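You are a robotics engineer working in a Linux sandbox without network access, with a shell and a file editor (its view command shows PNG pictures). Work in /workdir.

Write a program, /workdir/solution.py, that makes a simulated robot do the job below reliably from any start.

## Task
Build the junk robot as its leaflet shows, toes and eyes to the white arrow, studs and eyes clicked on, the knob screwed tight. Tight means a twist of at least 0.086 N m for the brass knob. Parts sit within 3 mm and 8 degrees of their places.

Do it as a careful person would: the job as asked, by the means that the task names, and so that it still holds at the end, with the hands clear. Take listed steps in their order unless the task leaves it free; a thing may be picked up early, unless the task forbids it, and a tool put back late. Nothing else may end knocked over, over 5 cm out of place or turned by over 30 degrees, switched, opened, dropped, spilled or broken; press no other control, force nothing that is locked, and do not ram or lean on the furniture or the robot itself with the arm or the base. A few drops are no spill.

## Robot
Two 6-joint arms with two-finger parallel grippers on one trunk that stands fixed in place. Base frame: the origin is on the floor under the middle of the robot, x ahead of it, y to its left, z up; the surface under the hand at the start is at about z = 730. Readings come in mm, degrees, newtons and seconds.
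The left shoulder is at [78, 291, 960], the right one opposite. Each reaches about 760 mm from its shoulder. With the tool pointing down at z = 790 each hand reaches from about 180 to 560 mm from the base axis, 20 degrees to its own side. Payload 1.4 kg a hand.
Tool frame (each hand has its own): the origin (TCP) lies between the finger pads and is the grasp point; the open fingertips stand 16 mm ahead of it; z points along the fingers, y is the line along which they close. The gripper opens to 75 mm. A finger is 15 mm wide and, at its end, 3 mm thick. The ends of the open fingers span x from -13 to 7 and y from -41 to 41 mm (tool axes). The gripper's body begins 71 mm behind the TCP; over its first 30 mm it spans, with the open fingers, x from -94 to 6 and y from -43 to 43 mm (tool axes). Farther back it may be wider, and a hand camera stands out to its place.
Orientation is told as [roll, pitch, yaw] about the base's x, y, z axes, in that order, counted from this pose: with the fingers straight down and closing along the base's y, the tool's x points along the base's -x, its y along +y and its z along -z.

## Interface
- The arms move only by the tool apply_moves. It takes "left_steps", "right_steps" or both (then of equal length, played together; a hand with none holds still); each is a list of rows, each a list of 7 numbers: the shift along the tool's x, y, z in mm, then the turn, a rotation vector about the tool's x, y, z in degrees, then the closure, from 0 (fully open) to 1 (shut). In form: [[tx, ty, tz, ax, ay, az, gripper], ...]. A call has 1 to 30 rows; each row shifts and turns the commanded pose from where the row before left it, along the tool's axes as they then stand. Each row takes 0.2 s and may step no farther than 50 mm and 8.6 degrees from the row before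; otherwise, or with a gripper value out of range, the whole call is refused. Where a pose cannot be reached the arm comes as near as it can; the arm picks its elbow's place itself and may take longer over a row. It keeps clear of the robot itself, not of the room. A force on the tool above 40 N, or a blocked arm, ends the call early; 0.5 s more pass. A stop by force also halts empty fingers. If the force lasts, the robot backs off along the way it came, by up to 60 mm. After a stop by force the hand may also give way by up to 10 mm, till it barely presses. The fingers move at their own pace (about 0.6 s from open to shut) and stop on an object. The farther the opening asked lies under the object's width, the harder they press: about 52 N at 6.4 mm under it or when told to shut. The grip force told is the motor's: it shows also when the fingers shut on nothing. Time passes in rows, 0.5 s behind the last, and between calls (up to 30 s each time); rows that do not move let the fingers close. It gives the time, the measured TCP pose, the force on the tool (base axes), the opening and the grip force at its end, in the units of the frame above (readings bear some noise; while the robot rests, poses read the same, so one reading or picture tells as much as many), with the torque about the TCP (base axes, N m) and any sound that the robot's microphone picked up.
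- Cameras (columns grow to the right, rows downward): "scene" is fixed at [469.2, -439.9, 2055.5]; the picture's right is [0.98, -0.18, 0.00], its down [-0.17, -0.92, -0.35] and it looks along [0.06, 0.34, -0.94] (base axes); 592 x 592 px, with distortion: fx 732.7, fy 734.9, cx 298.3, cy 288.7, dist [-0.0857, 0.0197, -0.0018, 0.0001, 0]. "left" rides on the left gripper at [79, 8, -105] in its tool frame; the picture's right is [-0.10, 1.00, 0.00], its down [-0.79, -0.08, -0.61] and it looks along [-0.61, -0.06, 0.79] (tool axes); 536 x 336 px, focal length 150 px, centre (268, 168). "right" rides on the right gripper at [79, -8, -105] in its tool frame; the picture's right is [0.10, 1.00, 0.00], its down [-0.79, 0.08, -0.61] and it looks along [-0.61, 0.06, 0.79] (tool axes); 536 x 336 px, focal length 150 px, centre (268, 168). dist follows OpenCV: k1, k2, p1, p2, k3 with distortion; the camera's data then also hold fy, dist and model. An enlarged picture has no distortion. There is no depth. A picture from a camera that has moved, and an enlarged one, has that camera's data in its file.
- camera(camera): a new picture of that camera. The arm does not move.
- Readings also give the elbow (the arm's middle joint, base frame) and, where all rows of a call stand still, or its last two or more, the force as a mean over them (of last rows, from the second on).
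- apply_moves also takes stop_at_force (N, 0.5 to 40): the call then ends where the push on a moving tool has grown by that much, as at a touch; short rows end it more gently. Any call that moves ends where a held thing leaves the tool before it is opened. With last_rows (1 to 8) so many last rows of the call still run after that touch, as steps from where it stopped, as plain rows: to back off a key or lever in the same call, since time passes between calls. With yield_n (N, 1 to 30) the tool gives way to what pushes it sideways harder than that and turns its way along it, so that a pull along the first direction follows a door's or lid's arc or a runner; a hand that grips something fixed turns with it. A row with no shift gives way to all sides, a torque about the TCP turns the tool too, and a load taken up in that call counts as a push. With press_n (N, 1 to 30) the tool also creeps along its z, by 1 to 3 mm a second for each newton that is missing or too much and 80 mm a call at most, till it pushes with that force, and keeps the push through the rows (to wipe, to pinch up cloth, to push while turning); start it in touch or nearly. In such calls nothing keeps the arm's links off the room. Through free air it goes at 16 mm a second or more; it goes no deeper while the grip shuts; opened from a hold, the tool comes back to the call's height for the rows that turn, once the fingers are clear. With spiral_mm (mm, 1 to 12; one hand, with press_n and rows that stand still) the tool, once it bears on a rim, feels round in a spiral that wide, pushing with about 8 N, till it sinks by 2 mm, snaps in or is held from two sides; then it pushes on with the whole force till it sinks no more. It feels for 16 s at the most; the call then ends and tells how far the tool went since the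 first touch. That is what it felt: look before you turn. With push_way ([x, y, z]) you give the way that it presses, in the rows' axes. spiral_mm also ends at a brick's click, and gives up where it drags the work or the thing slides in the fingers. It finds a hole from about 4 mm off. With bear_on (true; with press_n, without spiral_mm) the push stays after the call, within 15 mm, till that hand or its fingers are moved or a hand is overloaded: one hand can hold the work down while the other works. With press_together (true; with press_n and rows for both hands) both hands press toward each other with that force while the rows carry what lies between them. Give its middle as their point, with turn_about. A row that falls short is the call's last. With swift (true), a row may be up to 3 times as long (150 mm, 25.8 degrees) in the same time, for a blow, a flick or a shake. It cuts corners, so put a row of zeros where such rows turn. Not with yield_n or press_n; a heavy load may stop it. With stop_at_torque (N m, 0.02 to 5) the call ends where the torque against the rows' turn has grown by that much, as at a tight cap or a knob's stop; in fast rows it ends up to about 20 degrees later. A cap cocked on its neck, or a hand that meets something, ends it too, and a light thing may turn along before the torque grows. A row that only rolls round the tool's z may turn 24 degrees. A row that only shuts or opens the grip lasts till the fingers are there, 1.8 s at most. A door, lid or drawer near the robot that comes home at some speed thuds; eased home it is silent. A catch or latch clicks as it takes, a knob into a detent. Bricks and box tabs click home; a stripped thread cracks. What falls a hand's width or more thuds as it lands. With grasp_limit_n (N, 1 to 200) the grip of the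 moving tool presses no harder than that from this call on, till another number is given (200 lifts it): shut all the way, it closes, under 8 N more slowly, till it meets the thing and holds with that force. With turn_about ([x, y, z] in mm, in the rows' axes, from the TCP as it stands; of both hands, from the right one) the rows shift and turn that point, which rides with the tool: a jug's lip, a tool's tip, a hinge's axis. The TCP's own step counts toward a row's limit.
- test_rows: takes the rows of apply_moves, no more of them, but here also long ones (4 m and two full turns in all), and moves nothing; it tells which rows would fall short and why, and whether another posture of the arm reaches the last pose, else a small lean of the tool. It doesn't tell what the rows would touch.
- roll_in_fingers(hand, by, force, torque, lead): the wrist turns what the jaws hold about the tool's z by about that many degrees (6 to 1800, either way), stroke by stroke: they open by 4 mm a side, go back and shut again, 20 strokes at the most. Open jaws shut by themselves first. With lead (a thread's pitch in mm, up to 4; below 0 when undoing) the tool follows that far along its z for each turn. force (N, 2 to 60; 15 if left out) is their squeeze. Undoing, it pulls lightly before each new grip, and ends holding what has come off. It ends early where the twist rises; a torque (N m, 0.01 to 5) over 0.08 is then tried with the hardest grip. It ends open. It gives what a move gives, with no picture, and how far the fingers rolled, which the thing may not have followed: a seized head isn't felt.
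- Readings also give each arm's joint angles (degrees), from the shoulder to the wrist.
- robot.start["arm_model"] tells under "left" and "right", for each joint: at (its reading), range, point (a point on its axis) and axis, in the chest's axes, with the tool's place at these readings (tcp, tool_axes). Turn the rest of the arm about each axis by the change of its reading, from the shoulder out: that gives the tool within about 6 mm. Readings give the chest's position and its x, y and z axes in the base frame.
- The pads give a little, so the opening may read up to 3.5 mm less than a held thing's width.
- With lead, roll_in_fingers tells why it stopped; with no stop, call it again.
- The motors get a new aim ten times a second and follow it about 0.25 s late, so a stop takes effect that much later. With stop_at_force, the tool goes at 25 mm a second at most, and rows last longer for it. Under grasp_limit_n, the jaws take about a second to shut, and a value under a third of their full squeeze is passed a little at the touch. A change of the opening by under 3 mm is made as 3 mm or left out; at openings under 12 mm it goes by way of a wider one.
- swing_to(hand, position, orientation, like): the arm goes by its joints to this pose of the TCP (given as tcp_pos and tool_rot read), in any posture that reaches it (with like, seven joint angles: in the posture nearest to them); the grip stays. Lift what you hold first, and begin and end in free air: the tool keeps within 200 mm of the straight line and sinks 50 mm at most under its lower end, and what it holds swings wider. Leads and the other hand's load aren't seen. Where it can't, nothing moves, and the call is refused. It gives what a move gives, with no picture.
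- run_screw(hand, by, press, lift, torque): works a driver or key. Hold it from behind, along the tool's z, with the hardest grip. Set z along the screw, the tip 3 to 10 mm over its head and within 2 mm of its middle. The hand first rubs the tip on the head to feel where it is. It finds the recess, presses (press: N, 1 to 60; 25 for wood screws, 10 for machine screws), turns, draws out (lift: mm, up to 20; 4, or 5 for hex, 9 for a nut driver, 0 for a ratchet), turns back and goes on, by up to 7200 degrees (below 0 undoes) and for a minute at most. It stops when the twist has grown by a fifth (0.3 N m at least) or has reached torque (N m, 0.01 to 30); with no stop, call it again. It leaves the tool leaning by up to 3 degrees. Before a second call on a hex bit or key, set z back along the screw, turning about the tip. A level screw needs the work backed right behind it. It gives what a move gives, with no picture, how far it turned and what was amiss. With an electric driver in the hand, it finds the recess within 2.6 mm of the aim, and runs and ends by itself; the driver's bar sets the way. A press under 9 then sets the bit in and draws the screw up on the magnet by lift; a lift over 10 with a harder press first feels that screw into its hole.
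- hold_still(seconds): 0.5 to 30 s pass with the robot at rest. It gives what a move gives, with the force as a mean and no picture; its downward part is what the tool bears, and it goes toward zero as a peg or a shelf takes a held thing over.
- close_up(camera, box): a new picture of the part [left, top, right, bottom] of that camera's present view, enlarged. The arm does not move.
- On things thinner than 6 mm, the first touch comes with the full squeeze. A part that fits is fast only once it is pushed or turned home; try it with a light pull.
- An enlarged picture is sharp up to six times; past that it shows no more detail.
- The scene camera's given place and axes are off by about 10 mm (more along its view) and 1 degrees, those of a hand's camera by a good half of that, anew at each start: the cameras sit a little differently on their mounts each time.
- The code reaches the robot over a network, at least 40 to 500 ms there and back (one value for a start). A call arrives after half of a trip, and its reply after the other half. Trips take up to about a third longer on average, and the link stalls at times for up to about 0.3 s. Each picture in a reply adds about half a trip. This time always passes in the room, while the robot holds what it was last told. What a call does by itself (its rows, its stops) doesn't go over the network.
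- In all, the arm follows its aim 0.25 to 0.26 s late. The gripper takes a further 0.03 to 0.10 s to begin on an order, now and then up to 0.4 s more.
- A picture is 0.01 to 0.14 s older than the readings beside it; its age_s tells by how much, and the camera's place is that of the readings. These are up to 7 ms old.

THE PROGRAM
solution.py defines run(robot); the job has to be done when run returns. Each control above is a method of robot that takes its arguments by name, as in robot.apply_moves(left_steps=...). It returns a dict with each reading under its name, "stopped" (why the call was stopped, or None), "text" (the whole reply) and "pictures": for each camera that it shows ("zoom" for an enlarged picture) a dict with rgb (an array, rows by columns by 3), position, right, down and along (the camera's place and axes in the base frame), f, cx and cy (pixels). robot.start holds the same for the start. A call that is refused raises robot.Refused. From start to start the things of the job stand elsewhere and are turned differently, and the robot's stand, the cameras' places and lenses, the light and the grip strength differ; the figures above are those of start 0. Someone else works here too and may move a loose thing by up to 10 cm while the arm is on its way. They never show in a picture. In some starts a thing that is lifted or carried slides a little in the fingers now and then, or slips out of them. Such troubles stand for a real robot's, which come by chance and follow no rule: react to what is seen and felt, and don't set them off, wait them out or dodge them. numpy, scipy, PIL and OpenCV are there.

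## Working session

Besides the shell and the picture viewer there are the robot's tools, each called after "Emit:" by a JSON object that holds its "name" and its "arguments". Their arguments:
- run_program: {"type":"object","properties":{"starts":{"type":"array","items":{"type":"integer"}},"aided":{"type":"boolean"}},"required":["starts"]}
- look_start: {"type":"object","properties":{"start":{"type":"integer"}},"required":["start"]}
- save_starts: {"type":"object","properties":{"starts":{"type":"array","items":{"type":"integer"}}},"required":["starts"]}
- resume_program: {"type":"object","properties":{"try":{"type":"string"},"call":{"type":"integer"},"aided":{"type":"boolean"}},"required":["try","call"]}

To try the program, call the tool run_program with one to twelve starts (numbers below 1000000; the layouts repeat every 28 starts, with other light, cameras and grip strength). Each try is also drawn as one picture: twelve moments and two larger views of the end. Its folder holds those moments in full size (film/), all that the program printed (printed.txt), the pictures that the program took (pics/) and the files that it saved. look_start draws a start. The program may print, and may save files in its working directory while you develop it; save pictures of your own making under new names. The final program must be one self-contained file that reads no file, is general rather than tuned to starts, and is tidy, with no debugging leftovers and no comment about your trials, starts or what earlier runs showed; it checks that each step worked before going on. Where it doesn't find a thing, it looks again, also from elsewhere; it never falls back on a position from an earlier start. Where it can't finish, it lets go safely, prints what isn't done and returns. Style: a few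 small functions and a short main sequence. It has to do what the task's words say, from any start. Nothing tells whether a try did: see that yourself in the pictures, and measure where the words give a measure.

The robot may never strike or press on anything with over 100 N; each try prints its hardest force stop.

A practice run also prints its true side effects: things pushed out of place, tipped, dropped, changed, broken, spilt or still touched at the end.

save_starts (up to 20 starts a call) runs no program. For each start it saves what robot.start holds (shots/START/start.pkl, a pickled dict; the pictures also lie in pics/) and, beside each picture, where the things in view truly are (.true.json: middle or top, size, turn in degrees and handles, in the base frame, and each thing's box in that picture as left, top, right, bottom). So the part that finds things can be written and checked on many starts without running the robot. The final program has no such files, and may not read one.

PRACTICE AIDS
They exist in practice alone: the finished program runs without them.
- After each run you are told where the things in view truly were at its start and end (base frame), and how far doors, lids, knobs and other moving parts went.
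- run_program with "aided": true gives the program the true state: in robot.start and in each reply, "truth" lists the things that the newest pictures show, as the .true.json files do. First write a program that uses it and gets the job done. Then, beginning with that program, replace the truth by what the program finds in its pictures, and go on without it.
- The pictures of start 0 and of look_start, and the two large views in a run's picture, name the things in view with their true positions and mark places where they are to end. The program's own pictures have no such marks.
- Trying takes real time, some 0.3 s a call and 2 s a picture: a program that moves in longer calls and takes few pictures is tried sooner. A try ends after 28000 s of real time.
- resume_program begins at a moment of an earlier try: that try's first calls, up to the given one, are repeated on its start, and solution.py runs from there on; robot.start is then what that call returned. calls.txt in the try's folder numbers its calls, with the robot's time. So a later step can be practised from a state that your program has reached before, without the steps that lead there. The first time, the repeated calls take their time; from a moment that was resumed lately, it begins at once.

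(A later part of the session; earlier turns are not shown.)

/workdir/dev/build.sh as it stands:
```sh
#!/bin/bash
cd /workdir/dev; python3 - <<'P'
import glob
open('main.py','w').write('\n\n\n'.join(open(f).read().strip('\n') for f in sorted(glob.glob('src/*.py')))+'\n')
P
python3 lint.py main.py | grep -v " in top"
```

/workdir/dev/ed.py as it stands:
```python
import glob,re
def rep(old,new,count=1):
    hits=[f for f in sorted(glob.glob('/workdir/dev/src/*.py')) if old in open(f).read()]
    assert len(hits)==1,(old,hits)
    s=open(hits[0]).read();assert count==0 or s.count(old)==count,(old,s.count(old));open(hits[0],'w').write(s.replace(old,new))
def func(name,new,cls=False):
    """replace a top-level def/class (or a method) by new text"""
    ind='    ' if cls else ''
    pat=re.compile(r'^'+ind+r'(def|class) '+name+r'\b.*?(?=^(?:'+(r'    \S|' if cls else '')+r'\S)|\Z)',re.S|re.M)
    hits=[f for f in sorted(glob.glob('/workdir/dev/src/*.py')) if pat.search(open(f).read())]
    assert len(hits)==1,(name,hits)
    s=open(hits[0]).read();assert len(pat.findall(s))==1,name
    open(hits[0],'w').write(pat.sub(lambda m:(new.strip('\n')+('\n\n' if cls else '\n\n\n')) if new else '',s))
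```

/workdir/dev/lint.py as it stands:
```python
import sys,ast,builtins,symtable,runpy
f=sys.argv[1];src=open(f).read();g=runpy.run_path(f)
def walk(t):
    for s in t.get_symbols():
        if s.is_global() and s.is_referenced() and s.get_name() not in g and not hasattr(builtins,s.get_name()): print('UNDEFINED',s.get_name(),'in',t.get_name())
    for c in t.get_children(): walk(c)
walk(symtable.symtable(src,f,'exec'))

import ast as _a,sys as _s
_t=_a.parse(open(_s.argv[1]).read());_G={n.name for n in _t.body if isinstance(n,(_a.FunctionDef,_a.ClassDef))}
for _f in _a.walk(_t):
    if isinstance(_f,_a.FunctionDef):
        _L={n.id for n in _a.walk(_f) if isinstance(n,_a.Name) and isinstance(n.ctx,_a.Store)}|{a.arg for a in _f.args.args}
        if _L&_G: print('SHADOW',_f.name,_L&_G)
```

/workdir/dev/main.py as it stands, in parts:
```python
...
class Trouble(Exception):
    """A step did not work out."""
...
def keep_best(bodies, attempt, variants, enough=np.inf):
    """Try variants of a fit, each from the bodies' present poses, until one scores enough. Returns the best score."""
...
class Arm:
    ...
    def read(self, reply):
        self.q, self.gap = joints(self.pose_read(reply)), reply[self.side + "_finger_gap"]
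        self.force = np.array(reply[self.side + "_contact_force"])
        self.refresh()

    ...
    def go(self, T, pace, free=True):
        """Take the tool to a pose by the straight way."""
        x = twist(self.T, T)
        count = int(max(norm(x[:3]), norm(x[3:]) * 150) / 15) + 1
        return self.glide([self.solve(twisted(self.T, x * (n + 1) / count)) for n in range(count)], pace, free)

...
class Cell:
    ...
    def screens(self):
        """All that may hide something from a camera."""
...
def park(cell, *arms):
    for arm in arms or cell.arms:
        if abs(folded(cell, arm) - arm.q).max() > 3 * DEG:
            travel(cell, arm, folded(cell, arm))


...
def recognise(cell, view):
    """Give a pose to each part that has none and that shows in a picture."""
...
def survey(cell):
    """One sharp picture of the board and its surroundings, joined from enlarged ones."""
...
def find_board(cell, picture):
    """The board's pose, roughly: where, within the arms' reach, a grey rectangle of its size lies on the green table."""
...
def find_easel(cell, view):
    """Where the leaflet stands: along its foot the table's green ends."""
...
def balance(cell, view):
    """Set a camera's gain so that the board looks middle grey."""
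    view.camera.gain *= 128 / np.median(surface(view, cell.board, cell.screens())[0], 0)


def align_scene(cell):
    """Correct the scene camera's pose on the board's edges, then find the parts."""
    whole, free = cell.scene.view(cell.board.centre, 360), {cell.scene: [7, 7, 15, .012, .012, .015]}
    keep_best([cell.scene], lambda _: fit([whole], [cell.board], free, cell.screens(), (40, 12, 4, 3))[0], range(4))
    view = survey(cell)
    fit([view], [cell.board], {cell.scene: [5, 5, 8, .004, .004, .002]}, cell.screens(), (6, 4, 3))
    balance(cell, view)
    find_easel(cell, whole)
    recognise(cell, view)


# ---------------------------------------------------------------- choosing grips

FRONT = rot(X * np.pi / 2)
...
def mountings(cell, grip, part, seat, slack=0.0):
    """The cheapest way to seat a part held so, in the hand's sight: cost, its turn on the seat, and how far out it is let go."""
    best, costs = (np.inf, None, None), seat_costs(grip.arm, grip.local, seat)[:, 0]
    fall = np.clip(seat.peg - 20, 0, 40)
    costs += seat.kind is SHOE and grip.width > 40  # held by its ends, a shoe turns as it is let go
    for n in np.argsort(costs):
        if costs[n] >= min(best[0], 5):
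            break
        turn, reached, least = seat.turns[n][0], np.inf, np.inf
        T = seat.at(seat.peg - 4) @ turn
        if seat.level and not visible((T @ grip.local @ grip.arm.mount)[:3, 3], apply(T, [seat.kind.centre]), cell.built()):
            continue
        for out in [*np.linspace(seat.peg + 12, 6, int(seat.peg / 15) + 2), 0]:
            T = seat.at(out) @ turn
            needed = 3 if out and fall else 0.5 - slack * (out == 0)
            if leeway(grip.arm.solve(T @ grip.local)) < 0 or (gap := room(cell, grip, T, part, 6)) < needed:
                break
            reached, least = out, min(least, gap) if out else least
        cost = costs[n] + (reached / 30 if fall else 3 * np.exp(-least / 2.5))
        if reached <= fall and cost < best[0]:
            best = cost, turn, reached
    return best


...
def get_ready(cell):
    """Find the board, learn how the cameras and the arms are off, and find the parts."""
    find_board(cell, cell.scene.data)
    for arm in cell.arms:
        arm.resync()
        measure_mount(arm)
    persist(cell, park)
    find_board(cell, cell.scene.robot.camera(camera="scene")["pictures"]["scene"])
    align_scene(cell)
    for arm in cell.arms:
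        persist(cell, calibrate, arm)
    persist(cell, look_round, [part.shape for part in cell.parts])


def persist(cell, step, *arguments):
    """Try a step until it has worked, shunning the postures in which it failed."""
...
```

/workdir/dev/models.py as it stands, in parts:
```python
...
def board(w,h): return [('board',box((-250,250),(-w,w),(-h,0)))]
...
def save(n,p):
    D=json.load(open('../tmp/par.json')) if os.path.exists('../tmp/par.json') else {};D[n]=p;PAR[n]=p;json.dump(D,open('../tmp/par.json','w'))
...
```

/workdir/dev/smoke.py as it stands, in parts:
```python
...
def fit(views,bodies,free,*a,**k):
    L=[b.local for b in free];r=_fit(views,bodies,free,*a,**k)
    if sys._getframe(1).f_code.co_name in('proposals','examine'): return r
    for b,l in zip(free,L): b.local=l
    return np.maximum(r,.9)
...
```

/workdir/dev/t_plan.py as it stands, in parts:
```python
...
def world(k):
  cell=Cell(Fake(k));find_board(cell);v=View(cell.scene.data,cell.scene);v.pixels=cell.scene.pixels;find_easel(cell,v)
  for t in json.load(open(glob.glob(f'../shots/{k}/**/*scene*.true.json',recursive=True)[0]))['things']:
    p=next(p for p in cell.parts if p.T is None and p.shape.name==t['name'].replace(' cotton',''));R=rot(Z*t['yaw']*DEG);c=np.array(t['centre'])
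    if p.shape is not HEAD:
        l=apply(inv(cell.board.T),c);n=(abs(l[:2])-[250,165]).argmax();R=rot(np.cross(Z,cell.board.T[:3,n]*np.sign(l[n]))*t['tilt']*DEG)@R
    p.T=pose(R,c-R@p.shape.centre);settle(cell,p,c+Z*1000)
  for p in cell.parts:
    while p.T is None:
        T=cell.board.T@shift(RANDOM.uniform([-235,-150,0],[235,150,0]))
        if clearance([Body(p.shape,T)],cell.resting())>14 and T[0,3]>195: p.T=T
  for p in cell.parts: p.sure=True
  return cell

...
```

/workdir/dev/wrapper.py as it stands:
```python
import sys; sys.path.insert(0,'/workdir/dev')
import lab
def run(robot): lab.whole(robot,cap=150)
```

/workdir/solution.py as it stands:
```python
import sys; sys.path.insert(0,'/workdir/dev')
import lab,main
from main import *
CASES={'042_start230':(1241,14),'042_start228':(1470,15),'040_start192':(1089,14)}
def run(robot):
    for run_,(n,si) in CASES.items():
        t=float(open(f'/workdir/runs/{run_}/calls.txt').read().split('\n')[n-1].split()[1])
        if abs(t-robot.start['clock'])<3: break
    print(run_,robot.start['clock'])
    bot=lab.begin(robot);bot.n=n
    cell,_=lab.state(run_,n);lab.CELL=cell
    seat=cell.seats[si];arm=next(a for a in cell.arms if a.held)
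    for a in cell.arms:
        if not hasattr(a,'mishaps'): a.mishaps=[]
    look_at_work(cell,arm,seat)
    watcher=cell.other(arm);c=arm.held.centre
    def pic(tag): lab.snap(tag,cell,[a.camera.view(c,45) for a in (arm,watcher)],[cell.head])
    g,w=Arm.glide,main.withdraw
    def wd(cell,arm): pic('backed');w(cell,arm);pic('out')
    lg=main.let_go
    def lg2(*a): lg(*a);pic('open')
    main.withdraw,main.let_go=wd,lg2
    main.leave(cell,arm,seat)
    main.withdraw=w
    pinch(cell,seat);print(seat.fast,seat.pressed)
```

```bash
cd /workdir/dev; cat > e_.py <<'E'
from ed import *
func('align_scene','''def align_scene(cell):
    """With the arms out of the way, find the board anew, correct the scene camera's pose on its edges and find the parts."""
    park(cell)
    find_board(cell, cell.scene.robot.camera(camera="scene")["pictures"]["scene"])
    whole, free = cell.scene.view(cell.board.centre, 360), {cell.scene: [7, 7, 15, .012, .012, .015]}
    keep_best([cell.scene], lambda _: fit([whole], [cell.board], free, cell.screens(), (40, 12, 4, 3))[0], range(4))
    view = survey(cell)
    if fit([view], [cell.board], {cell.scene: [5, 5, 8, .004, .004, .002]}, cell.screens(), (6, 4, 3))[0] < 0.3:
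        raise Trouble("the board does not show")
    balance(cell, view)
    find_easel(cell, whole)
    recognise(cell, view)
''')
rep('''    persist(cell, park)
    find_board(cell, cell.scene.robot.camera(camera="scene")["pictures"]["scene"])
    align_scene(cell)''','''    persist(cell, align_scene)''')
rep('''    """The cheapest way to seat a part held so, in the hand's sight: cost, its turn on the seat, and how far out it is let go."""''',
'''    """The cheapest way to seat a part held so, in sight of the hand: cost, turn on the seat, and how far out it is let go."""''')
E
python3 e_.py; bash build.sh; grep -n "find_board\|align_scene" *.py | grep -v "^main\|^final\|^e_"; sed -i 's/find_board(c)/find_board(c,c.scene.data)/; s/find_board(cell)/find_board(cell,cell.scene.data)/' t_plan.py; (timeout 280 python3 smoke.py 14 13 17 2>&1 | tail -12 | cut -c1-140)
```

```text
exp2.py:5:    cell=Cell(begin(robot));find_board(cell)
exp2.py:7:    park(cell);align_scene(cell)
t2.py:6:    cell=Cell(Fake(k));find_board(cell);im=cell.scene.data['rgb'].copy()
t_b2.py:4:c=Cell(r);find_board(c,c.scene.data);print(c.board.T[:2,3],round(heading(c.board.T[:,0])/DEG))
t_b2.py:16:    find_board(cell,cell.scene.data);print(run,n,cell.board.T[:2,3]-old[:2,3],round(heading(cell.board.T[:,0])/DEG))
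t_board.py:10:    c=Cell(r);find_board(c,c.scene.data)
t_feas.py:5:  cell=Cell(Fake(k));find_board(cell);seats=leaflet(cell);stand=cell.parts[0]
t_find.py:14:    LOG=[];L=pickle.load(open(f'../runs/006_start{k}/log.pkl','rb'));t=time.process_time();cell=Cell(Fake(L));find_board(cell)
t_find.py:16:    align_scene(cell);print(k,'cpu %.1f'%(time.process_time()-t),cell.board.T[:3,3],LOG[0],'missing',[p.shape.name for p in cell.parts if p.T is None])
t_plan.py:6:  cell=Cell(Fake(k));find_board(cell);v=View(cell.scene.data,cell.scene);v.pixels=cell.scene.pixels;find_easel(cell,v)
#176   sees 0.9 0.96 [0. 0. 0. 0. 0. 0.]
#178   sees 0.9 0.96 [0. 0. 0. 0. 0. 0.]
#179   trim 0 [ 0.    0.01 -0.  ]
#180   pinch left 0.52 48.86
#188   seat 0.69 [0. 0. 0.] [0. 0. 0.]
#193   sees 0.9 0.73 [0. 0. 0. 0. 0. 0.]
#195   sees 0.9 0.74 [0. 0. 0. 0. 0. 0.]
#196   trim 0 [ 0. -0.  0.]
#197   pinch left 0.19 46.8
#204   seat 0.82 [0. 0. 0.] [0. 0. 0.]
275
smoke ok
```

```bash
cd /workdir/dev; sed -i 's/cap=150/cap=125/' wrapper.py; cp wrapper.py ../solution.py; cp -r src src_045
```

```text
(no output)
```

Emit:
{"name": "run_program", "arguments": {"starts": [294,295,296,297,298,299,300,301,302,303,304,305]}}

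```text
start 294: the program ran to its end; ended at 3029 s after 1639 calls; force stops 0; side effects: none; picture: runs/045_start294/film.png
truly, at the start (base frame, mm): iron stand middle [456.0, 103.0, 791.0], turned -45.0 degrees; copper shoe middle [302.0, -44.0, 742.0], turned -152.0 degrees; red cotton reel middle [239.0, 136.0, 758.0], turned -89.0 degrees; china bead middle [356.0, 128.0, 749.0], turned 20.0 degrees; copper shoe middle [418.0, -121.0, 748.0], turned 127.0 degrees; red cotton reel middle [330.0, 4.0, 758.0], turned 139.0 degrees; china bead middle [538.0, -131.0, 749.0], turned 36.0 degrees; tea tin middle [382.0, 280.0, 824.0], turned -45.0 degrees; spring arm middle [567.0, -33.0, 748.0], turned -30.0 degrees; spring arm middle [628.0, -83.0, 744.0], turned -68.0 degrees; red cog middle [411.0, -35.0, 748.0], turned 57.0 degrees; collar cog middle [356.0, 193.0, 748.0], turned -45.0 degrees; spice tin middle [589.0, 77.0, 760.0], turned -45.0 degrees; bell dome middle [299.0, 245.0, 753.0], turned -45.0 degrees; blue bead middle [503.0, 208.0, 749.0], turned 77.0 degrees; shoulder stud middle [276.0, 200.0, 748.0], turned -25.0 degrees
truly, at the end (base frame, mm): iron stand middle [455.0, 104.0, 791.0], turned -58.0 degrees; copper shoe middle [436.0, 114.0, 764.0], turned -59.0 degrees; red cotton reel middle [466.0, 87.0, 786.0], turned -44.0 degrees; china bead middle [445.0, 120.0, 809.0], turned 35.0 degrees; copper shoe middle [456.0, 81.0, 764.0], turned -57.0 degrees; red cotton reel middle [445.0, 120.0, 786.0], turned 129.0 degrees; china bead middle [466.0, 87.0, 809.0], turned 49.0 degrees; tea tin middle [449.0, 101.0, 898.0], turned -60.0 degrees; spring arm middle [477.0, 67.0, 831.0], turned 30.0 degrees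; red cog middle [430.0, 90.0, 857.0], turned -60.0 degrees; collar cog middle [455.0, 104.0, 892.0], turned -103.0 degrees; spice tin middle [452.0, 103.0, 916.0], turned -65.0 degrees; bell dome middle [455.0, 104.0, 945.0], turned -32.0 degrees; blue bead middle [455.0, 104.0, 963.0], turned 45.0 degrees; shoulder stud middle [440.0, 129.0, 892.0], turned 65.0 degrees; shoulder stud middle [470.0, 79.0, 892.0], turned 122.0 degrees
#722 no free way for left arm
done 27 cpu 311 real 6620 MB 263

start 295: the program ran to its end; ended at 3103 s after 1745 calls; force stops 0; side effects: none; picture: runs/045_start295/film.png
truly, at the start (base frame, mm): iron stand middle [456.0, 173.0, 791.0], turned -45.0 degrees; copper shoe middle [531.0, 260.0, 748.0], turned 171.0 degrees; red cotton reel middle [380.0, 35.0, 758.0], turned 77.0 degrees; china bead middle [237.0, 132.0, 749.0], turned -87.0 degrees; copper shoe middle [445.0, -27.0, 748.0], turned -34.0 degrees; red cotton reel middle [371.0, 243.0, 758.0], turned -137.0 degrees; china bead middle [482.0, 64.0, 749.0], turned 159.0 degrees; tea tin middle [382.0, 351.0, 824.0], turned -45.0 degrees; spring arm middle [551.0, 76.0, 748.0], turned -109.0 degrees; spring arm middle [684.0, 39.0, 744.0], turned -98.0 degrees; red cog middle [322.0, 202.0, 748.0], turned 54.0 degrees; collar cog middle [300.0, 39.0, 745.0], turned 54.0 degrees; spice tin middle [589.0, 148.0, 760.0], turned -45.0 degrees; bell dome middle [299.0, 316.0, 753.0], turned -45.0 degrees; blue bead middle [261.0, 100.0, 749.0], turned 145.0 degrees; shoulder stud middle [235.0, 288.0, 748.0], turned 61.0 degrees
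truly, at the end (base frame, mm): iron stand middle [463.0, 175.0, 791.0], turned -114.0 degrees; copper shoe middle [446.0, 163.0, 764.0], turned -119.0 degrees; red cotton reel middle [471.0, 193.0, 786.0], turned 24.0 degrees; china bead middle [471.0, 193.0, 809.0], turned -145.0 degrees; copper shoe middle [461.0, 197.0, 764.0], turned -116.0 degrees; red cotton reel middle [456.0, 158.0, 786.0], turned 122.0 degrees; china bead middle [456.0, 158.0, 809.0], turned 90.0 degrees; tea tin middle [457.0, 178.0, 898.0], turned -116.0 degrees; spring arm middle [444.0, 136.0, 831.0], turned -26.0 degrees; red cog middle [438.0, 188.0, 857.0], turned -116.0 degrees; collar cog middle [463.0, 175.0, 892.0], turned 160.0 degrees; spice tin middle [460.0, 177.0, 916.0], turned -114.0 degrees; bell dome middle [463.0, 175.0, 945.0], turned -28.0 degrees; blue bead middle [463.0, 175.0, 963.0], turned -170.0 degrees; shoulder stud middle [476.0, 201.0, 892.0], turned 139.0 degrees; shoulder stud middle [451.0, 149.0, 892.0], turned 95.0 degrees
#585 shoulder stud has been moved; #748 spring arm cannot be seated as it is held; #1083 eye is not between fingers; #1305 stopped in row 7 (right hand): held thing left t
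done 27 cpu 385 real 5222 MB 225

start 296: the program ran to its end; ended at 2499 s after 1427 calls; force stops 0; side effects: none; picture: runs/045_start296/film.png
truly, at the start (base frame, mm): iron stand middle [421.0, 138.0, 791.0], turned -45.0 degrees; copper shoe middle [317.0, 94.0, 748.0], turned -78.0 degrees; red cotton reel middle [214.0, 98.0, 758.0], turned 45.0 degrees; china bead middle [298.0, 11.0, 749.0], turned -5.0 degrees; copper shoe middle [495.0, -154.0, 745.0], turned -124.0 degrees; red cotton reel middle [228.0, 233.0, 758.0], turned -64.0 degrees; china bead middle [237.0, 177.0, 749.0], turned 12.0 degrees; tea tin middle [346.0, 315.0, 824.0], turned -45.0 degrees; spring arm middle [597.0, 63.0, 748.0], turned -45.0 degrees; spring arm middle [633.0, 27.0, 748.0], turned -45.0 degrees; red cog middle [497.0, 56.0, 748.0], turned 18.0 degrees; collar cog middle [448.0, 30.0, 748.0], turned -46.0 degrees; spice tin middle [554.0, 113.0, 760.0], turned -45.0 degrees; bell dome middle [264.0, 281.0, 753.0], turned -45.0 degrees; blue bead middle [314.0, 232.0, 749.0], turned 29.0 degrees; shoulder stud middle [344.0, 20.0, 748.0], turned -18.0 degrees
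truly, at the end (base frame, mm): iron stand middle [418.0, 136.0, 791.0], turned -46.0 degrees; copper shoe middle [423.0, 114.0, 764.0], turned -45.0 degrees; red cotton reel middle [431.0, 122.0, 786.0], turned -32.0 degrees; china bead middle [405.0, 150.0, 809.0], turned 17.0 degrees; copper shoe middle [397.0, 142.0, 764.0], turned -46.0 degrees; red cotton reel middle [405.0, 150.0, 786.0], turned -31.0 degrees; china bead middle [431.0, 122.0, 809.0], turned 21.0 degrees; tea tin middle [413.0, 131.0, 898.0], turned -48.0 degrees; spring arm middle [447.0, 104.0, 831.0], turned 42.0 degrees; spring arm middle [390.0, 168.0, 831.0], turned -138.0 degrees; red cog middle [397.0, 116.0, 857.0], turned 132.0 degrees; collar cog middle [419.0, 136.0, 892.0], turned -65.0 degrees; spice tin middle [415.0, 133.0, 916.0], turned -49.0 degrees; bell dome middle [418.0, 136.0, 945.0], turned 6.0 degrees; blue bead middle [418.0, 136.0, 963.0], turned 38.0 degrees; shoulder stud middle [399.0, 157.0, 892.0], turned 127.0 degrees
#271 right arm falls short
done 27 cpu 323 real 4455 MB 253

start 297: the program ran to its end; ended at 3336 s after 2064 calls; force stops 0; side effects: none; picture: runs/045_start297/film.png
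truly, at the start (base frame, mm): iron stand middle [562.0, 138.0, 791.0], turned -45.0 degrees; copper shoe middle [699.0, -45.0, 748.0], turned 175.0 degrees; red cotton reel middle [371.0, -8.0, 743.0], turned -38.0 degrees; china bead middle [561.0, 268.0, 749.0], turned -67.0 degrees; copper shoe middle [366.0, 216.0, 748.0], turned -150.0 degrees; red cotton reel middle [457.0, 37.0, 758.0], turned 137.0 degrees; china bead middle [505.0, -59.0, 749.0], turned 175.0 degrees; tea tin middle [488.0, 315.0, 824.0], turned -45.0 degrees; spring arm middle [602.0, -5.0, 748.0], turned 55.0 degrees; spring arm middle [610.0, -128.0, 748.0], turned -55.0 degrees; red cog middle [620.0, 50.0, 748.0], turned -166.0 degrees; collar cog middle [446.0, 224.0, 748.0], turned -112.0 degrees; spice tin middle [695.0, 113.0, 760.0], turned -45.0 degrees; bell dome middle [405.0, 281.0, 753.0], turned -45.0 degrees; blue bead middle [424.0, 128.0, 749.0], turned 109.0 degrees; shoulder stud middle [351.0, 269.0, 748.0], turned -104.0 degrees
truly, at the end (base frame, mm): iron stand middle [536.0, 141.0, 791.0], turned -121.0 degrees; copper shoe middle [517.0, 130.0, 764.0], turned -121.0 degrees; red cotton reel middle [527.0, 125.0, 786.0], turned -2.0 degrees; china bead middle [546.0, 158.0, 809.0], turned -84.0 degrees; copper shoe middle [536.0, 163.0, 764.0], turned -121.0 degrees; red cotton reel middle [546.0, 158.0, 786.0], turned 51.0 degrees; china bead middle [527.0, 125.0, 809.0], turned 148.0 degrees; tea tin middle [530.0, 145.0, 898.0], turned -122.0 degrees; spring arm middle [513.0, 105.0, 831.0], turned -32.0 degrees; red cog middle [512.0, 157.0, 857.0], turned 58.0 degrees; collar cog middle [537.0, 141.0, 892.0], turned -127.0 degrees; spice tin middle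 [534.0, 143.0, 916.0], turned -124.0 degrees; bell dome middle [537.0, 141.0, 945.0], turned -64.0 degrees; blue bead middle [537.0, 141.0, 963.0], turned 116.0 degrees; shoulder stud middle [521.0, 117.0, 892.0], turned -167.0 degrees; shoulder stud middle [552.0, 166.0, 892.0], turned 150.0 degrees

done 27 cpu 394 real 5751 MB 261

start 298: the program ran to its end; ended at 2559 s after 1524 calls; force stops 0; side effects: none; picture: runs/045_start298/film.png
truly, at the start (base frame, mm): iron stand middle [448.0, 118.0, 791.0], turned -44.0 degrees; copper shoe middle [338.0, 70.0, 748.0], turned -18.0 degrees; red cotton reel middle [352.0, 9.0, 758.0], turned -179.0 degrees; china bead middle [509.0, 193.0, 749.0], turned 149.0 degrees; copper shoe middle [296.0, -29.0, 744.0], turned -90.0 degrees; red cotton reel middle [454.0, -12.0, 758.0], turned -139.0 degrees; china bead middle [457.0, -101.0, 749.0], turned -44.0 degrees; tea tin middle [409.0, 285.0, 824.0], turned -51.0 degrees; spring arm middle [625.0, 44.0, 748.0], turned -44.0 degrees; spring arm middle [535.0, -94.0, 748.0], turned -114.0 degrees; red cog middle [240.0, 128.0, 748.0], turned 66.0 degrees; collar cog middle [361.0, -76.0, 748.0], turned 148.0 degrees; spice tin middle [581.0, 94.0, 760.0], turned -44.0 degrees; bell dome middle [289.0, 259.0, 753.0], turned -44.0 degrees; blue bead middle [257.0, 39.0, 749.0], turned 117.0 degrees; shoulder stud middle [399.0, -52.0, 748.0], turned -167.0 degrees
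truly, at the end (base frame, mm): iron stand middle [446.0, 123.0, 791.0], turned -40.0 degrees; copper shoe middle [425.0, 127.0, 764.0], turned -42.0 degrees; red cotton reel middle [432.0, 135.0, 786.0], turned -165.0 degrees; china bead middle [432.0, 135.0, 809.0], turned 140.0 degrees; copper shoe middle [454.0, 102.0, 764.0], turned -42.0 degrees; red cotton reel middle [461.0, 110.0, 786.0], turned -116.0 degrees; china bead middle [461.0, 110.0, 809.0], turned -24.0 degrees; tea tin middle [442.0, 118.0, 898.0], turned -42.0 degrees; spring arm middle [478.0, 94.0, 831.0], turned 48.0 degrees; spring arm middle [414.0, 152.0, 831.0], turned -132.0 degrees; red cog middle [427.0, 102.0, 857.0], turned -42.0 degrees; collar cog middle [446.0, 123.0, 892.0], turned 165.0 degrees; spice tin middle [444.0, 120.0, 916.0], turned -39.0 degrees; bell dome middle [446.0, 123.0, 945.0], turned -26.0 degrees; blue bead middle [446.0, 123.0, 963.0], turned 150.0 degrees; shoulder stud middle [425.0, 142.0, 892.0], turned -163.0 degrees

done 27 cpu 347 real 4763 MB 267

start 299: the program ran to its end; ended at 3386 s after 1644 calls; force stops 0; side effects: none; picture: runs/045_start299/film.png
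truly, at the start (base frame, mm): iron stand middle [442.0, 114.0, 791.0], turned -149.0 degrees; copper shoe middle [248.0, 39.0, 748.0], turned -9.0 degrees; red cotton reel middle [504.0, -57.0, 758.0], turned 18.0 degrees; china bead middle [298.0, 74.0, 749.0], turned -131.0 degrees; copper shoe middle [342.0, -81.0, 744.0], turned -42.0 degrees; red cotton reel middle [440.0, -160.0, 758.0], turned -65.0 degrees; china bead middle [404.0, -122.0, 749.0], turned -142.0 degrees; tea tin middle [339.0, 332.0, 824.0], turned 156.0 degrees; spring arm middle [615.0, 7.0, 748.0], turned 161.0 degrees; spring arm middle [539.0, -130.0, 748.0], turned 17.0 degrees; red cog middle [499.0, 229.0, 748.0], turned 159.0 degrees; collar cog middle [326.0, 163.0, 748.0], turned -33.0 degrees; spice tin middle [589.0, 77.0, 760.0], turned -45.0 degrees; bell dome middle [299.0, 245.0, 753.0], turned -45.0 degrees; blue bead middle [214.0, 252.0, 737.0], turned 60.0 degrees; shoulder stud middle [443.0, -81.0, 748.0], turned -54.0 degrees
truly, at the end (base frame, mm): iron stand middle [439.0, 110.0, 791.0], turned -123.0 degrees; copper shoe middle [420.0, 99.0, 764.0], turned -122.0 degrees; red cotton reel middle [450.0, 125.0, 786.0], turned 35.0 degrees; china bead middle [450.0, 125.0, 809.0], turned -87.0 degrees; copper shoe middle [441.0, 132.0, 764.0], turned -124.0 degrees; red cotton reel middle [429.0, 94.0, 786.0], turned -16.0 degrees; china bead middle [429.0, 94.0, 809.0], turned -101.0 degrees; tea tin middle [434.0, 114.0, 898.0], turned -125.0 degrees; spring arm middle [415.0, 75.0, 831.0], turned -35.0 degrees; spring arm middle [465.0, 146.0, 831.0], turned 145.0 degrees; red cog middle [417.0, 126.0, 857.0], turned -125.0 degrees; collar cog middle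 [440.0, 110.0, 892.0], turned -4.0 degrees; spice tin middle [437.0, 112.0, 916.0], turned -124.0 degrees; bell dome middle [440.0, 110.0, 945.0], turned -35.0 degrees; blue bead middle [440.0, 110.0, 963.0], turned -140.0 degrees; shoulder stud middle [423.0, 86.0, 892.0], turned -5.0 degrees
#169 stopped in row 8 (right hand): held thing left t; #1305 left arm falls short; #1382 brass knob does not lie as expected
done 27 cpu 371 real 5799 MB 260

start 300: the program ran to its end; ended at 3525 s after 1791 calls; force stops 0; side effects: none; picture: runs/045_start300/film.png
truly, at the start (base frame, mm): iron stand middle [456.0, 103.0, 791.0], turned -45.0 degrees; copper shoe middle [424.0, -148.0, 748.0], turned -35.0 degrees; red cotton reel middle [330.0, 192.0, 758.0], turned -77.0 degrees; china bead middle [287.0, 6.0, 749.0], turned 6.0 degrees; copper shoe middle [344.0, -65.0, 748.0], turned 112.0 degrees; red cotton reel middle [328.0, 55.0, 758.0], turned 31.0 degrees; china bead middle [373.0, -114.0, 740.0], turned 99.0 degrees; tea tin middle [382.0, 280.0, 824.0], turned -45.0 degrees; spring arm middle [638.0, 47.0, 748.0], turned 131.0 degrees; spring arm middle [672.0, -30.0, 745.0], turned 71.0 degrees; red cog middle [507.0, -53.0, 748.0], turned 63.0 degrees; collar cog middle [525.0, 4.0, 748.0], turned -26.0 degrees; spice tin middle [589.0, 77.0, 760.0], turned -45.0 degrees; bell dome middle [299.0, 245.0, 753.0], turned -45.0 degrees; blue bead middle [252.0, 189.0, 749.0], turned -45.0 degrees; shoulder stud middle [393.0, 168.0, 748.0], turned 84.0 degrees
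truly, at the end (base frame, mm): iron stand middle [454.0, 99.0, 791.0], turned -51.0 degrees; copper shoe middle [434.0, 107.0, 764.0], turned -52.0 degrees; red cotton reel middle [467.0, 84.0, 786.0], turned -82.0 degrees; china bead middle [442.0, 114.0, 809.0], turned 23.0 degrees; copper shoe middle [458.0, 76.0, 764.0], turned -49.0 degrees; red cotton reel middle [442.0, 114.0, 786.0], turned 38.0 degrees; china bead middle [467.0, 84.0, 809.0], turned 157.0 degrees; tea tin middle [449.0, 95.0, 898.0], turned -53.0 degrees; spring arm middle [480.0, 65.0, 831.0], turned 37.0 degrees; spring arm middle [428.0, 134.0, 831.0], turned -143.0 degrees; red cog middle [432.0, 82.0, 857.0], turned -53.0 degrees; collar cog middle [454.0, 99.0, 892.0], turned -85.0 degrees; spice tin middle [452.0, 97.0, 916.0], turned -52.0 degrees; bell dome middle [454.0, 99.0, 945.0], turned -40.0 degrees; blue bead middle [454.0, 99.0, 963.0], turned 5.0 degrees; shoulder stud middle [437.0, 122.0, 892.0], turned -25.0 degrees
#478 china bead does not lie as expected; #950 spring arm cannot be seated as it is held
done 27 cpu 458 real 7106 MB 301

start 301: the program ran to its end; ended at 2747 s after 1707 calls; force stops 0; side effects: none; picture: runs/045_start301/film.png
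truly, at the start (base frame, mm): iron stand middle [456.0, 103.0, 791.0], turned -45.0 degrees; copper shoe middle [383.0, -33.0, 748.0], turned -4.0 degrees; red cotton reel middle [281.0, 173.0, 758.0], turned 8.0 degrees; china bead middle [233.0, 197.0, 749.0], turned 38.0 degrees; copper shoe middle [451.0, -185.0, 745.0], turned -77.0 degrees; red cotton reel middle [278.0, 66.0, 758.0], turned -100.0 degrees; china bead middle [556.0, 30.0, 749.0], turned -8.0 degrees; tea tin middle [373.0, 318.0, 824.0], turned -63.0 degrees; spring arm middle [633.0, 27.0, 748.0], turned -45.0 degrees; spring arm middle [668.0, -8.0, 748.0], turned -45.0 degrees; red cog middle [249.0, 105.0, 748.0], turned -34.0 degrees; collar cog middle [460.0, 250.0, 748.0], turned 116.0 degrees; spice tin middle [589.0, 77.0, 760.0], turned -45.0 degrees; bell dome middle [299.0, 245.0, 753.0], turned -45.0 degrees; blue bead middle [465.0, -20.0, 749.0], turned 9.0 degrees; shoulder stud middle [258.0, 25.0, 748.0], turned 19.0 degrees
truly, at the end (base frame, mm): iron stand middle [451.0, 108.0, 791.0], turned -41.0 degrees; copper shoe middle [429.0, 113.0, 764.0], turned -42.0 degrees; red cotton reel middle [465.0, 96.0, 786.0], turned 45.0 degrees; china bead middle [436.0, 121.0, 809.0], turned 128.0 degrees; copper shoe middle [458.0, 88.0, 764.0], turned -40.0 degrees; red cotton reel middle [436.0, 121.0, 786.0], turned -82.0 degrees; china bead middle [465.0, 96.0, 809.0], turned -19.0 degrees; tea tin middle [446.0, 103.0, 898.0], turned -43.0 degrees; spring arm middle [483.0, 79.0, 831.0], turned 47.0 degrees; spring arm middle [419.0, 137.0, 831.0], turned -133.0 degrees; red cog middle [432.0, 87.0, 857.0], turned -43.0 degrees; collar cog middle [451.0, 108.0,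 892.0], turned 94.0 degrees; spice tin middle [448.0, 106.0, 916.0], turned -44.0 degrees; bell dome middle [451.0, 108.0, 945.0], turned -30.0 degrees; blue bead middle [451.0, 108.0, 963.0], turned 19.0 degrees; shoulder stud middle [430.0, 128.0, 892.0], turned 123.0 degrees

done 27 cpu 356 real 4795 MB 273

start 302: the program ran to its end; ended at 3743 s after 1762 calls; force stops 0; side effects: none; picture: runs/045_start302/film.png
truly, at the start (base frame, mm): iron stand middle [491.0, 209.0, 791.0], turned -45.0 degrees; copper shoe middle [611.0, 68.0, 748.0], turned 112.0 degrees; red cotton reel middle [491.0, 80.0, 758.0], turned -57.0 degrees; china bead middle [378.0, 148.0, 749.0], turned 178.0 degrees; copper shoe middle [429.0, -2.0, 748.0], turned 4.0 degrees; red cotton reel middle [593.0, -9.0, 758.0], turned -74.0 degrees; china bead middle [296.0, 179.0, 749.0], turned -138.0 degrees; tea tin middle [417.0, 386.0, 824.0], turned -45.0 degrees; spring arm middle [569.0, 125.0, 748.0], turned -62.0 degrees; spring arm middle [708.0, 85.0, 746.0], turned 173.0 degrees; red cog middle [320.0, 105.0, 748.0], turned -40.0 degrees; collar cog middle [501.0, 331.0, 748.0], turned 52.0 degrees; spice tin middle [625.0, 183.0, 760.0], turned -45.0 degrees; bell dome middle [334.0, 351.0, 753.0], turned -45.0 degrees; blue bead middle [276.0, 143.0, 749.0], turned 10.0 degrees; shoulder stud middle [390.0, 474.0, 736.0], turned 123.0 degrees
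truly, at the end (base frame, mm): iron stand middle [499.0, 217.0, 791.0], turned -106.0 degrees; copper shoe middle [483.0, 201.0, 764.0], turned -106.0 degrees; red cotton reel middle [504.0, 236.0, 786.0], turned -114.0 degrees; china bead middle [504.0, 235.0, 809.0], turned 132.0 degrees; copper shoe middle [493.0, 238.0, 764.0], turned -102.0 degrees; red cotton reel middle [494.0, 198.0, 786.0], turned -55.0 degrees; china bead middle [494.0, 198.0, 809.0], turned 180.0 degrees; tea tin middle [492.0, 219.0, 898.0], turned -108.0 degrees; spring arm middle [512.0, 258.0, 831.0], turned 162.0 degrees; spring arm middle [486.0, 176.0, 831.0], turned -18.0 degrees; red cog middle [472.0, 225.0, 857.0], turned -108.0 degrees; collar cog middle [499.0, 217.0, 892.0], turned 30.0 degrees; spice tin middle [496.0, 218.0, 916.0], turned -104.0 degrees; bell dome middle [498.0, 217.0, 945.0], turned -74.0 degrees; blue bead middle [499.0, 217.0, 963.0], turned -6.0 degrees; shoulder stud middle [490.0, 189.0, 892.0], turned 169.0 degrees
#709 shoulder stud is not between fingers; #880 stopped in row 6 (right hand): held thing left t; #1234 stopped in row 1 (right hand): held thing left t
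done 27 cpu 376 real 6095 MB 237

start 303: the program ran to its end; ended at 2667 s after 1546 calls; force stops 0; side effects: none; picture: runs/045_start303/film.png
truly, at the start (base frame, mm): iron stand middle [517.0, 134.0, 791.0], turned -125.0 degrees; copper shoe middle [550.0, -3.0, 748.0], turned -54.0 degrees; red cotton reel middle [351.0, 81.0, 758.0], turned 127.0 degrees; china bead middle [470.0, -170.0, 749.0], turned 116.0 degrees; copper shoe middle [549.0, -122.0, 748.0], turned -173.0 degrees; red cotton reel middle [365.0, -66.0, 758.0], turned -21.0 degrees; china bead middle [390.0, 33.0, 749.0], turned -136.0 degrees; tea tin middle [417.0, 245.0, 824.0], turned -45.0 degrees; spring arm middle [668.0, -8.0, 748.0], turned -45.0 degrees; spring arm middle [680.0, -107.0, 744.0], turned -106.0 degrees; red cog middle [492.0, -58.0, 748.0], turned -31.0 degrees; collar cog middle [447.0, -105.0, 748.0], turned 152.0 degrees; spice tin middle [625.0, 42.0, 760.0], turned -45.0 degrees; bell dome middle [334.0, 210.0, 753.0], turned -45.0 degrees; blue bead middle [333.0, -28.0, 749.0], turned -75.0 degrees; shoulder stud middle [318.0, 123.0, 748.0], turned -75.0 degrees
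truly, at the end (base frame, mm): iron stand middle [488.0, 144.0, 791.0], turned -37.0 degrees; copper shoe middle [497.0, 124.0, 764.0], turned -36.0 degrees; red cotton reel middle [473.0, 156.0, 786.0], turned -150.0 degrees; china bead middle [504.0, 133.0, 809.0], turned -134.0 degrees; copper shoe middle [466.0, 147.0, 764.0], turned -38.0 degrees; red cotton reel middle [504.0, 133.0, 786.0], turned 91.0 degrees; china bead middle [473.0, 155.0, 809.0], turned -25.0 degrees; tea tin middle [484.0, 139.0, 898.0], turned -38.0 degrees; spring arm middle [454.0, 171.0, 831.0], turned -128.0 degrees; spring arm middle [522.0, 118.0, 831.0], turned 52.0 degrees; red cog middle [470.0, 122.0, 857.0], turned 142.0 degrees; collar cog middle [488.0, 144.0, 892.0], turned 170.0 degrees; spice tin middle [487.0, 141.0, 916.0], turned -34.0 degrees; bell dome middle [488.0, 144.0, 945.0], turned -53.0 degrees; blue bead middle [488.0, 144.0, 963.0], turned -56.0 degrees; shoulder stud middle [511.0, 126.0, 892.0], turned -24.0 degrees
#235 copper shoe has been moved
done 27 cpu 261 real 4387 MB 265

start 304: the program ran to its end; ended at 3542 s after 1536 calls; force stops 0; side effects: none; picture: runs/045_start304/film.png
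truly, at the start (base frame, mm): iron stand middle [421.0, 209.0, 791.0], turned -45.0 degrees; copper shoe middle [249.0, 187.0, 748.0], turned -35.0 degrees; red cotton reel middle [518.0, -17.0, 758.0], turned -130.0 degrees; china bead middle [276.0, 247.0, 749.0], turned -85.0 degrees; copper shoe middle [580.0, 30.0, 748.0], turned 170.0 degrees; red cotton reel middle [380.0, 105.0, 758.0], turned 165.0 degrees; china bead middle [334.0, 59.0, 749.0], turned -80.0 degrees; tea tin middle [346.0, 386.0, 824.0], turned -45.0 degrees; spring arm middle [518.0, 115.0, 748.0], turned -134.0 degrees; spring arm middle [633.0, 98.0, 748.0], turned -45.0 degrees; red cog middle [532.0, 252.0, 748.0], turned -31.0 degrees; collar cog middle [456.0, 320.0, 748.0], turned -141.0 degrees; spice tin middle [554.0, 183.0, 760.0], turned -45.0 degrees; bell dome middle [264.0, 351.0, 753.0], turned -45.0 degrees; blue bead middle [250.0, 110.0, 749.0], turned 125.0 degrees; shoulder stud middle [318.0, 165.0, 748.0], turned -107.0 degrees
truly, at the end (base frame, mm): iron stand middle [434.0, 191.0, 791.0], turned 44.0 degrees; copper shoe middle [429.0, 170.0, 764.0], turned 44.0 degrees; red cotton reel middle [448.0, 205.0, 786.0], turned 43.0 degrees; china bead middle [448.0, 205.0, 809.0], turned 34.0 degrees; copper shoe middle [456.0, 197.0, 764.0], turned 46.0 degrees; red cotton reel middle [421.0, 178.0, 786.0], turned -104.0 degrees; china bead middle [421.0, 178.0, 809.0], turned 57.0 degrees; tea tin middle [439.0, 186.0, 898.0], turned 43.0 degrees; spring arm middle [467.0, 221.0, 831.0], turned 133.0 degrees; spring arm middle [403.0, 162.0, 831.0], turned -47.0 degrees; red cog middle [454.0, 171.0, 857.0], turned 43.0 degrees; collar cog middle [435.0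, 192.0, 892.0], turned -153.0 degrees; spice tin middle [437.0, 189.0, 916.0], turned 42.0 degrees; bell dome middle [434.0, 192.0, 945.0], turned -3.0 degrees; blue bead middle [434.0, 192.0, 963.0], turned -179.0 degrees; shoulder stud middle [456.0, 211.0, 892.0], turned -93.0 degrees

done 27 cpu 373 real 5991 MB 234

start 305: the program ran to its end; ended at 2883 s after 1666 calls; force stops 0; side effects: none; picture: runs/045_start305/film.png
truly, at the start (base frame, mm): iron stand middle [445.0, 128.0, 791.0], turned 49.0 degrees; copper shoe middle [285.0, 60.0, 748.0], turned -122.0 degrees; red cotton reel middle [341.0, -121.0, 743.0], turned 129.0 degrees; china bead middle [335.0, 106.0, 749.0], turned 119.0 degrees; copper shoe middle [394.0, 8.0, 748.0], turned 71.0 degrees; red cotton reel middle [434.0, -38.0, 758.0], turned 109.0 degrees; china bead middle [554.0, -24.0, 749.0], turned 31.0 degrees; tea tin middle [382.0, 280.0, 824.0], turned -45.0 degrees; spring arm middle [633.0, 27.0, 748.0], turned -45.0 degrees; spring arm middle [621.0, -36.0, 748.0], turned 127.0 degrees; red cog middle [517.0, 211.0, 748.0], turned -68.0 degrees; collar cog middle [583.0, 150.0, 748.0], turned 134.0 degrees; spice tin middle [589.0, 77.0, 760.0], turned -45.0 degrees; bell dome middle [299.0, 245.0, 753.0], turned -45.0 degrees; blue bead middle [476.0, -69.0, 749.0], turned -6.0 degrees; shoulder stud middle [233.0, 45.0, 748.0], turned 150.0 degrees
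truly, at the end (base frame, mm): iron stand middle [448.0, 129.0, 791.0], turned 48.0 degrees; copper shoe middle [468.0, 135.0, 764.0], turned 47.0 degrees; red cotton reel middle [461.0, 143.0, 786.0], turned -126.0 degrees; china bead middle [435.0, 114.0, 809.0], turned 134.0 degrees; copper shoe middle [443.0, 107.0, 764.0], turned 48.0 degrees; red cotton reel middle [435.0, 114.0, 786.0], turned 120.0 degrees; china bead middle [461.0, 143.0, 809.0], turned 49.0 degrees; tea tin middle [453.0, 123.0, 898.0], turned 46.0 degrees; spring arm middle [418.0, 97.0, 831.0], turned -44.0 degrees; spring arm middle [478.0, 159.0, 831.0], turned 136.0 degrees; red cog middle [468.0, 109.0, 857.0], turned -134.0 degrees; collar cog middle [448.0, 129.0, 892.0], turned 152.0 degrees; spice tin middle [450.0, 126.0, 916.0], turned 44.0 degrees; bell dome middle [447.0, 129.0, 945.0], turned -61.0 degrees; blue bead middle [447.0, 128.0, 963.0], turned 11.0 degrees; shoulder stud middle [468.0, 149.0, 892.0], turned -75.0 degrees

done 27 cpu 337 real 4975 MB 254
```

```bash
cd /workdir/dev; for d in ../runs/045_start*; do echo "${d: -3} snaps $(grep -c 'heard.*snap' $d/log.txt) pops $(grep -c 'heard.*pop' $d/log.txt) cracks $(grep -c 'heard.*crack' $d/log.txt) thuds $(grep 'heard.*thud' $d/log.txt | cut -d' ' -f1 | tr '\n' ' ') pinch $(grep ' pinch' $d/log.txt | awk '{print $NF}' | tr '\n' ' ') firm $(grep ' stroke [2-4][0-9] ' $d/log.txt | awk '{print $NF}' | tr '\n' ' ') out $(grep '  out' $d/log.txt | tail -1 | awk '{print $NF}')"; done; for k in 294 305 296; do echo == $k; awk '/==== seat 18/{c++} c>=1' ../runs/045_start$k/log.txt | grep -E "==== seat|  seat|gap|stroke [2-4]|trim f" | cut -c1-100; done
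```

```text
294 snaps 4 pops 0 cracks 0 thuds  pinch 45.1 45.1  firm 0.17 0.15 0.08 0.11 0.08 0.09 0.12 0.13 0.11 0.26 0.04 0.09 0.14 0.08 0.14 0.12 0.16 0.19  out -0.23
295 snaps 4 pops 0 cracks 0 thuds  pinch 45.2 45.2  firm 0.17 0.15  out 0.38
296 snaps 4 pops 0 cracks 0 thuds  pinch 45.2 45.1  firm 0.13 0.22  out 0.3
297 snaps 4 pops 0 cracks 0 thuds  pinch 45.5 45.0  firm 0.1 0.18  out 0.05
298 snaps 4 pops 0 cracks 0 thuds  pinch 44.8 45.2  firm 0.2 0.11  out 0.15
299 snaps 4 pops 0 cracks 0 thuds  pinch 45.1 45.1  firm 0.19 0.13  out 0.41
300 snaps 4 pops 0 cracks 0 thuds  pinch 45.2 45.2  firm 0.11 0.07 0.12 0.1 0.08 0.05 0.04 0.1 0.11 0.07 0.13 0.08 0.05 0.17 0.18  out -0.04
301 snaps 4 pops 0 cracks 0 thuds  pinch 45.2 45.6  firm 0.16 0.24  out 0.16
302 snaps 4 pops 0 cracks 0 thuds  pinch 45.2 45.2  firm 0.26 0.24  out 0.32
303 snaps 4 pops 0 cracks 0 thuds  pinch 45.1 45.1  firm 0.17 0.12  out 0.12
304 snaps 4 pops 0 cracks 0 thuds  pinch 45.4 45.4  firm 0.15 0.13  out 0.27
305 snaps 4 pops 0 cracks 0 thuds  pinch 45.1 45.1  firm 0.14 0.14  out 0.45
== 294
#1185 ==== seat 18 brass knob
#1199   gap 24.8 25.5 [-2.   2.   0.4]
#1355   stroke 28 -28.83 0.17
#1362   stroke 30 -27.78 0.15
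#1367 ==== seat 13 spice tin
#1377   seat 0.54 [-0.05  0.16  0.03] [-0.09 -0.03 -5.37]
#1393   gap 49.4 50 [-2.  -1.3  0.6]
#1412   seat 0.56 [-0.15  0.17  0.23] [-0.36  0.08 -4.82]
#1412 ==== seat 18 brass knob
#1421   seat 0.45 [-0.34 -0.27  0.2 ] [-0.04 -1.23  2.67]
#1455   stroke 28 -29.48 0.08
#1462   stroke 30 -25.11 0.11
#1469   stroke 32 -29.23 0.08
#1476   stroke 34 -29.01 0.09
#1483   stroke 36 -28.96 0.12
#1490   stroke 38 -29.38 0.13
#1497   stroke 40 -29.07 0.11
#1504   stroke 42 -28.7 0.26
#1514   seat 0.44 [-0.35 -0.33  0.13] [-0.18 -1.18  1.97]
#1543   stroke 28 -29.74 0.04
#1550   stroke 30 -28.5 0.09
#1557   stroke 32 -29.39 0.14
#1564   stroke 34 -28.89 0.08
#1571   stroke 36 -29.14 0.14
#1578   stroke 38 -29.28 0.12
#1585   stroke 40 -28.87 0.16
#1592   stroke 42 -28.99 0.19
#1597 ==== seat 13 spice tin
#1606   seat 0.62 [-0.11  0.22  0.06] [ 0.01  0.16 -5.41]
#1606 ==== seat 18 brass knob
#1608 ==== seat 9 red cog
#1617   seat 0.56 [-0.01 -0.63  0.95] [ -0.11   0.27 -10.08]
#1617 ==== seat 10 spring arm
#1624   seat 0.58 [-0.29 -0.56 -0.17] [-0.18 -1.16  0.13]
#1624 ==== seat 11 spring arm
#1633   seat 0.55 [-0.14 -0.39  0.28] [-0.02  0.2  -0.09]
== 305
#1373 ==== seat 18 brass knob
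#1387   gap 24.7 25.5 [-1.   0.8  0.4]
#1430   gap 24.8 25.5 [ 0.1 -0.8 -0.2]
#1602   stroke 28 -28.77 0.14
#1609   stroke 30 -27.53 0.14
#1614 ==== seat 13 spice tin
#1622   seat 0.6 [-0.42  0.2  -0.02] [-0.07  0.03 -2.61]
#1622 ==== seat 18 brass knob
#1624 ==== seat 13 spice tin
#1634   seat 0.63 [0.11 0.22 0.15] [-0.05 -0.24 -1.92]
#1634 ==== seat 18 brass knob
#1636 ==== seat 9 red cog
#1644   seat 0.48 [-0.1  -0.76  0.21] [ 0.17 -0.42 -0.34]
#1644 ==== seat 10 spring arm
#1652   seat 0.51 [-0.17 -0.57  0.26] [-0.19 -0.39 -0.13]
#1652 ==== seat 11 spring arm
#1660   seat 0.5 [ 0.07 -0.32  0.41] [ 0.21 -1.29 -0.28]
== 296
#1211 ==== seat 18 brass knob
#1223   gap 24.5 25.5 [-1.3  0.6  0.6]
#1363   stroke 28 -28.89 0.13
#1370   stroke 30 -27.03 0.22
#1375 ==== seat 13 spice tin
#1385   seat 0.56 [ 0.24 -0.4   0.18] [-0.25 -0.33 -0.77]
#1385 ==== seat 18 brass knob
#1387 ==== seat 13 spice tin
#1394   seat 0.51 [ 0.22 -0.48  0.2 ] [-0.05 -0.21 -1.09]
#1394 ==== seat 18 brass knob
#1396 ==== seat 9 red cog
#1405   seat 0.55 [-0.07 -0.6   1.04] [ -0.11  -0.5  -13.08]
#1405 ==== seat 10 spring arm
#1413   seat 0.54 [-0.1  -0.52 -0.06] [ 0.03  0.03 -0.19]
#1413 ==== seat 11 spring arm
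#1422   seat 0.48 [-0.11 -0.5   0.01] [-0.15  0.96 -0.36]
```

```bash
cd /workdir/dev; python3 - <<'E'
import glob,os
from PIL import Image,ImageDraw
ims=[]
for d in sorted(glob.glob('/workdir/runs/045_start*')):
    # last look at the head
    fs=sorted(glob.glob(d+'/ov/*_seat.jpg'))
    L=open(d+'/log.txt').read().split('\n');n=None;on=False
    for l in L:
        if '==== seat' in l: on=l.split()[3]=='13'
        if on and '  seat' in l: n=int(l.split()[0][1:])
    im=Image.open(f'{d}/ov/{n:04}_seat.jpg').resize((660,207));ImageDraw.Draw(im).text((3,190),d[-3:],fill='red');ims.append(im)
M=Image.new('RGB',(1320,207*6))
for i,im in enumerate(ims): M.paste(im,(i%2*660,i//2*207))
M.save('/tmp/m.png')
E
```

```text
(no output)
```

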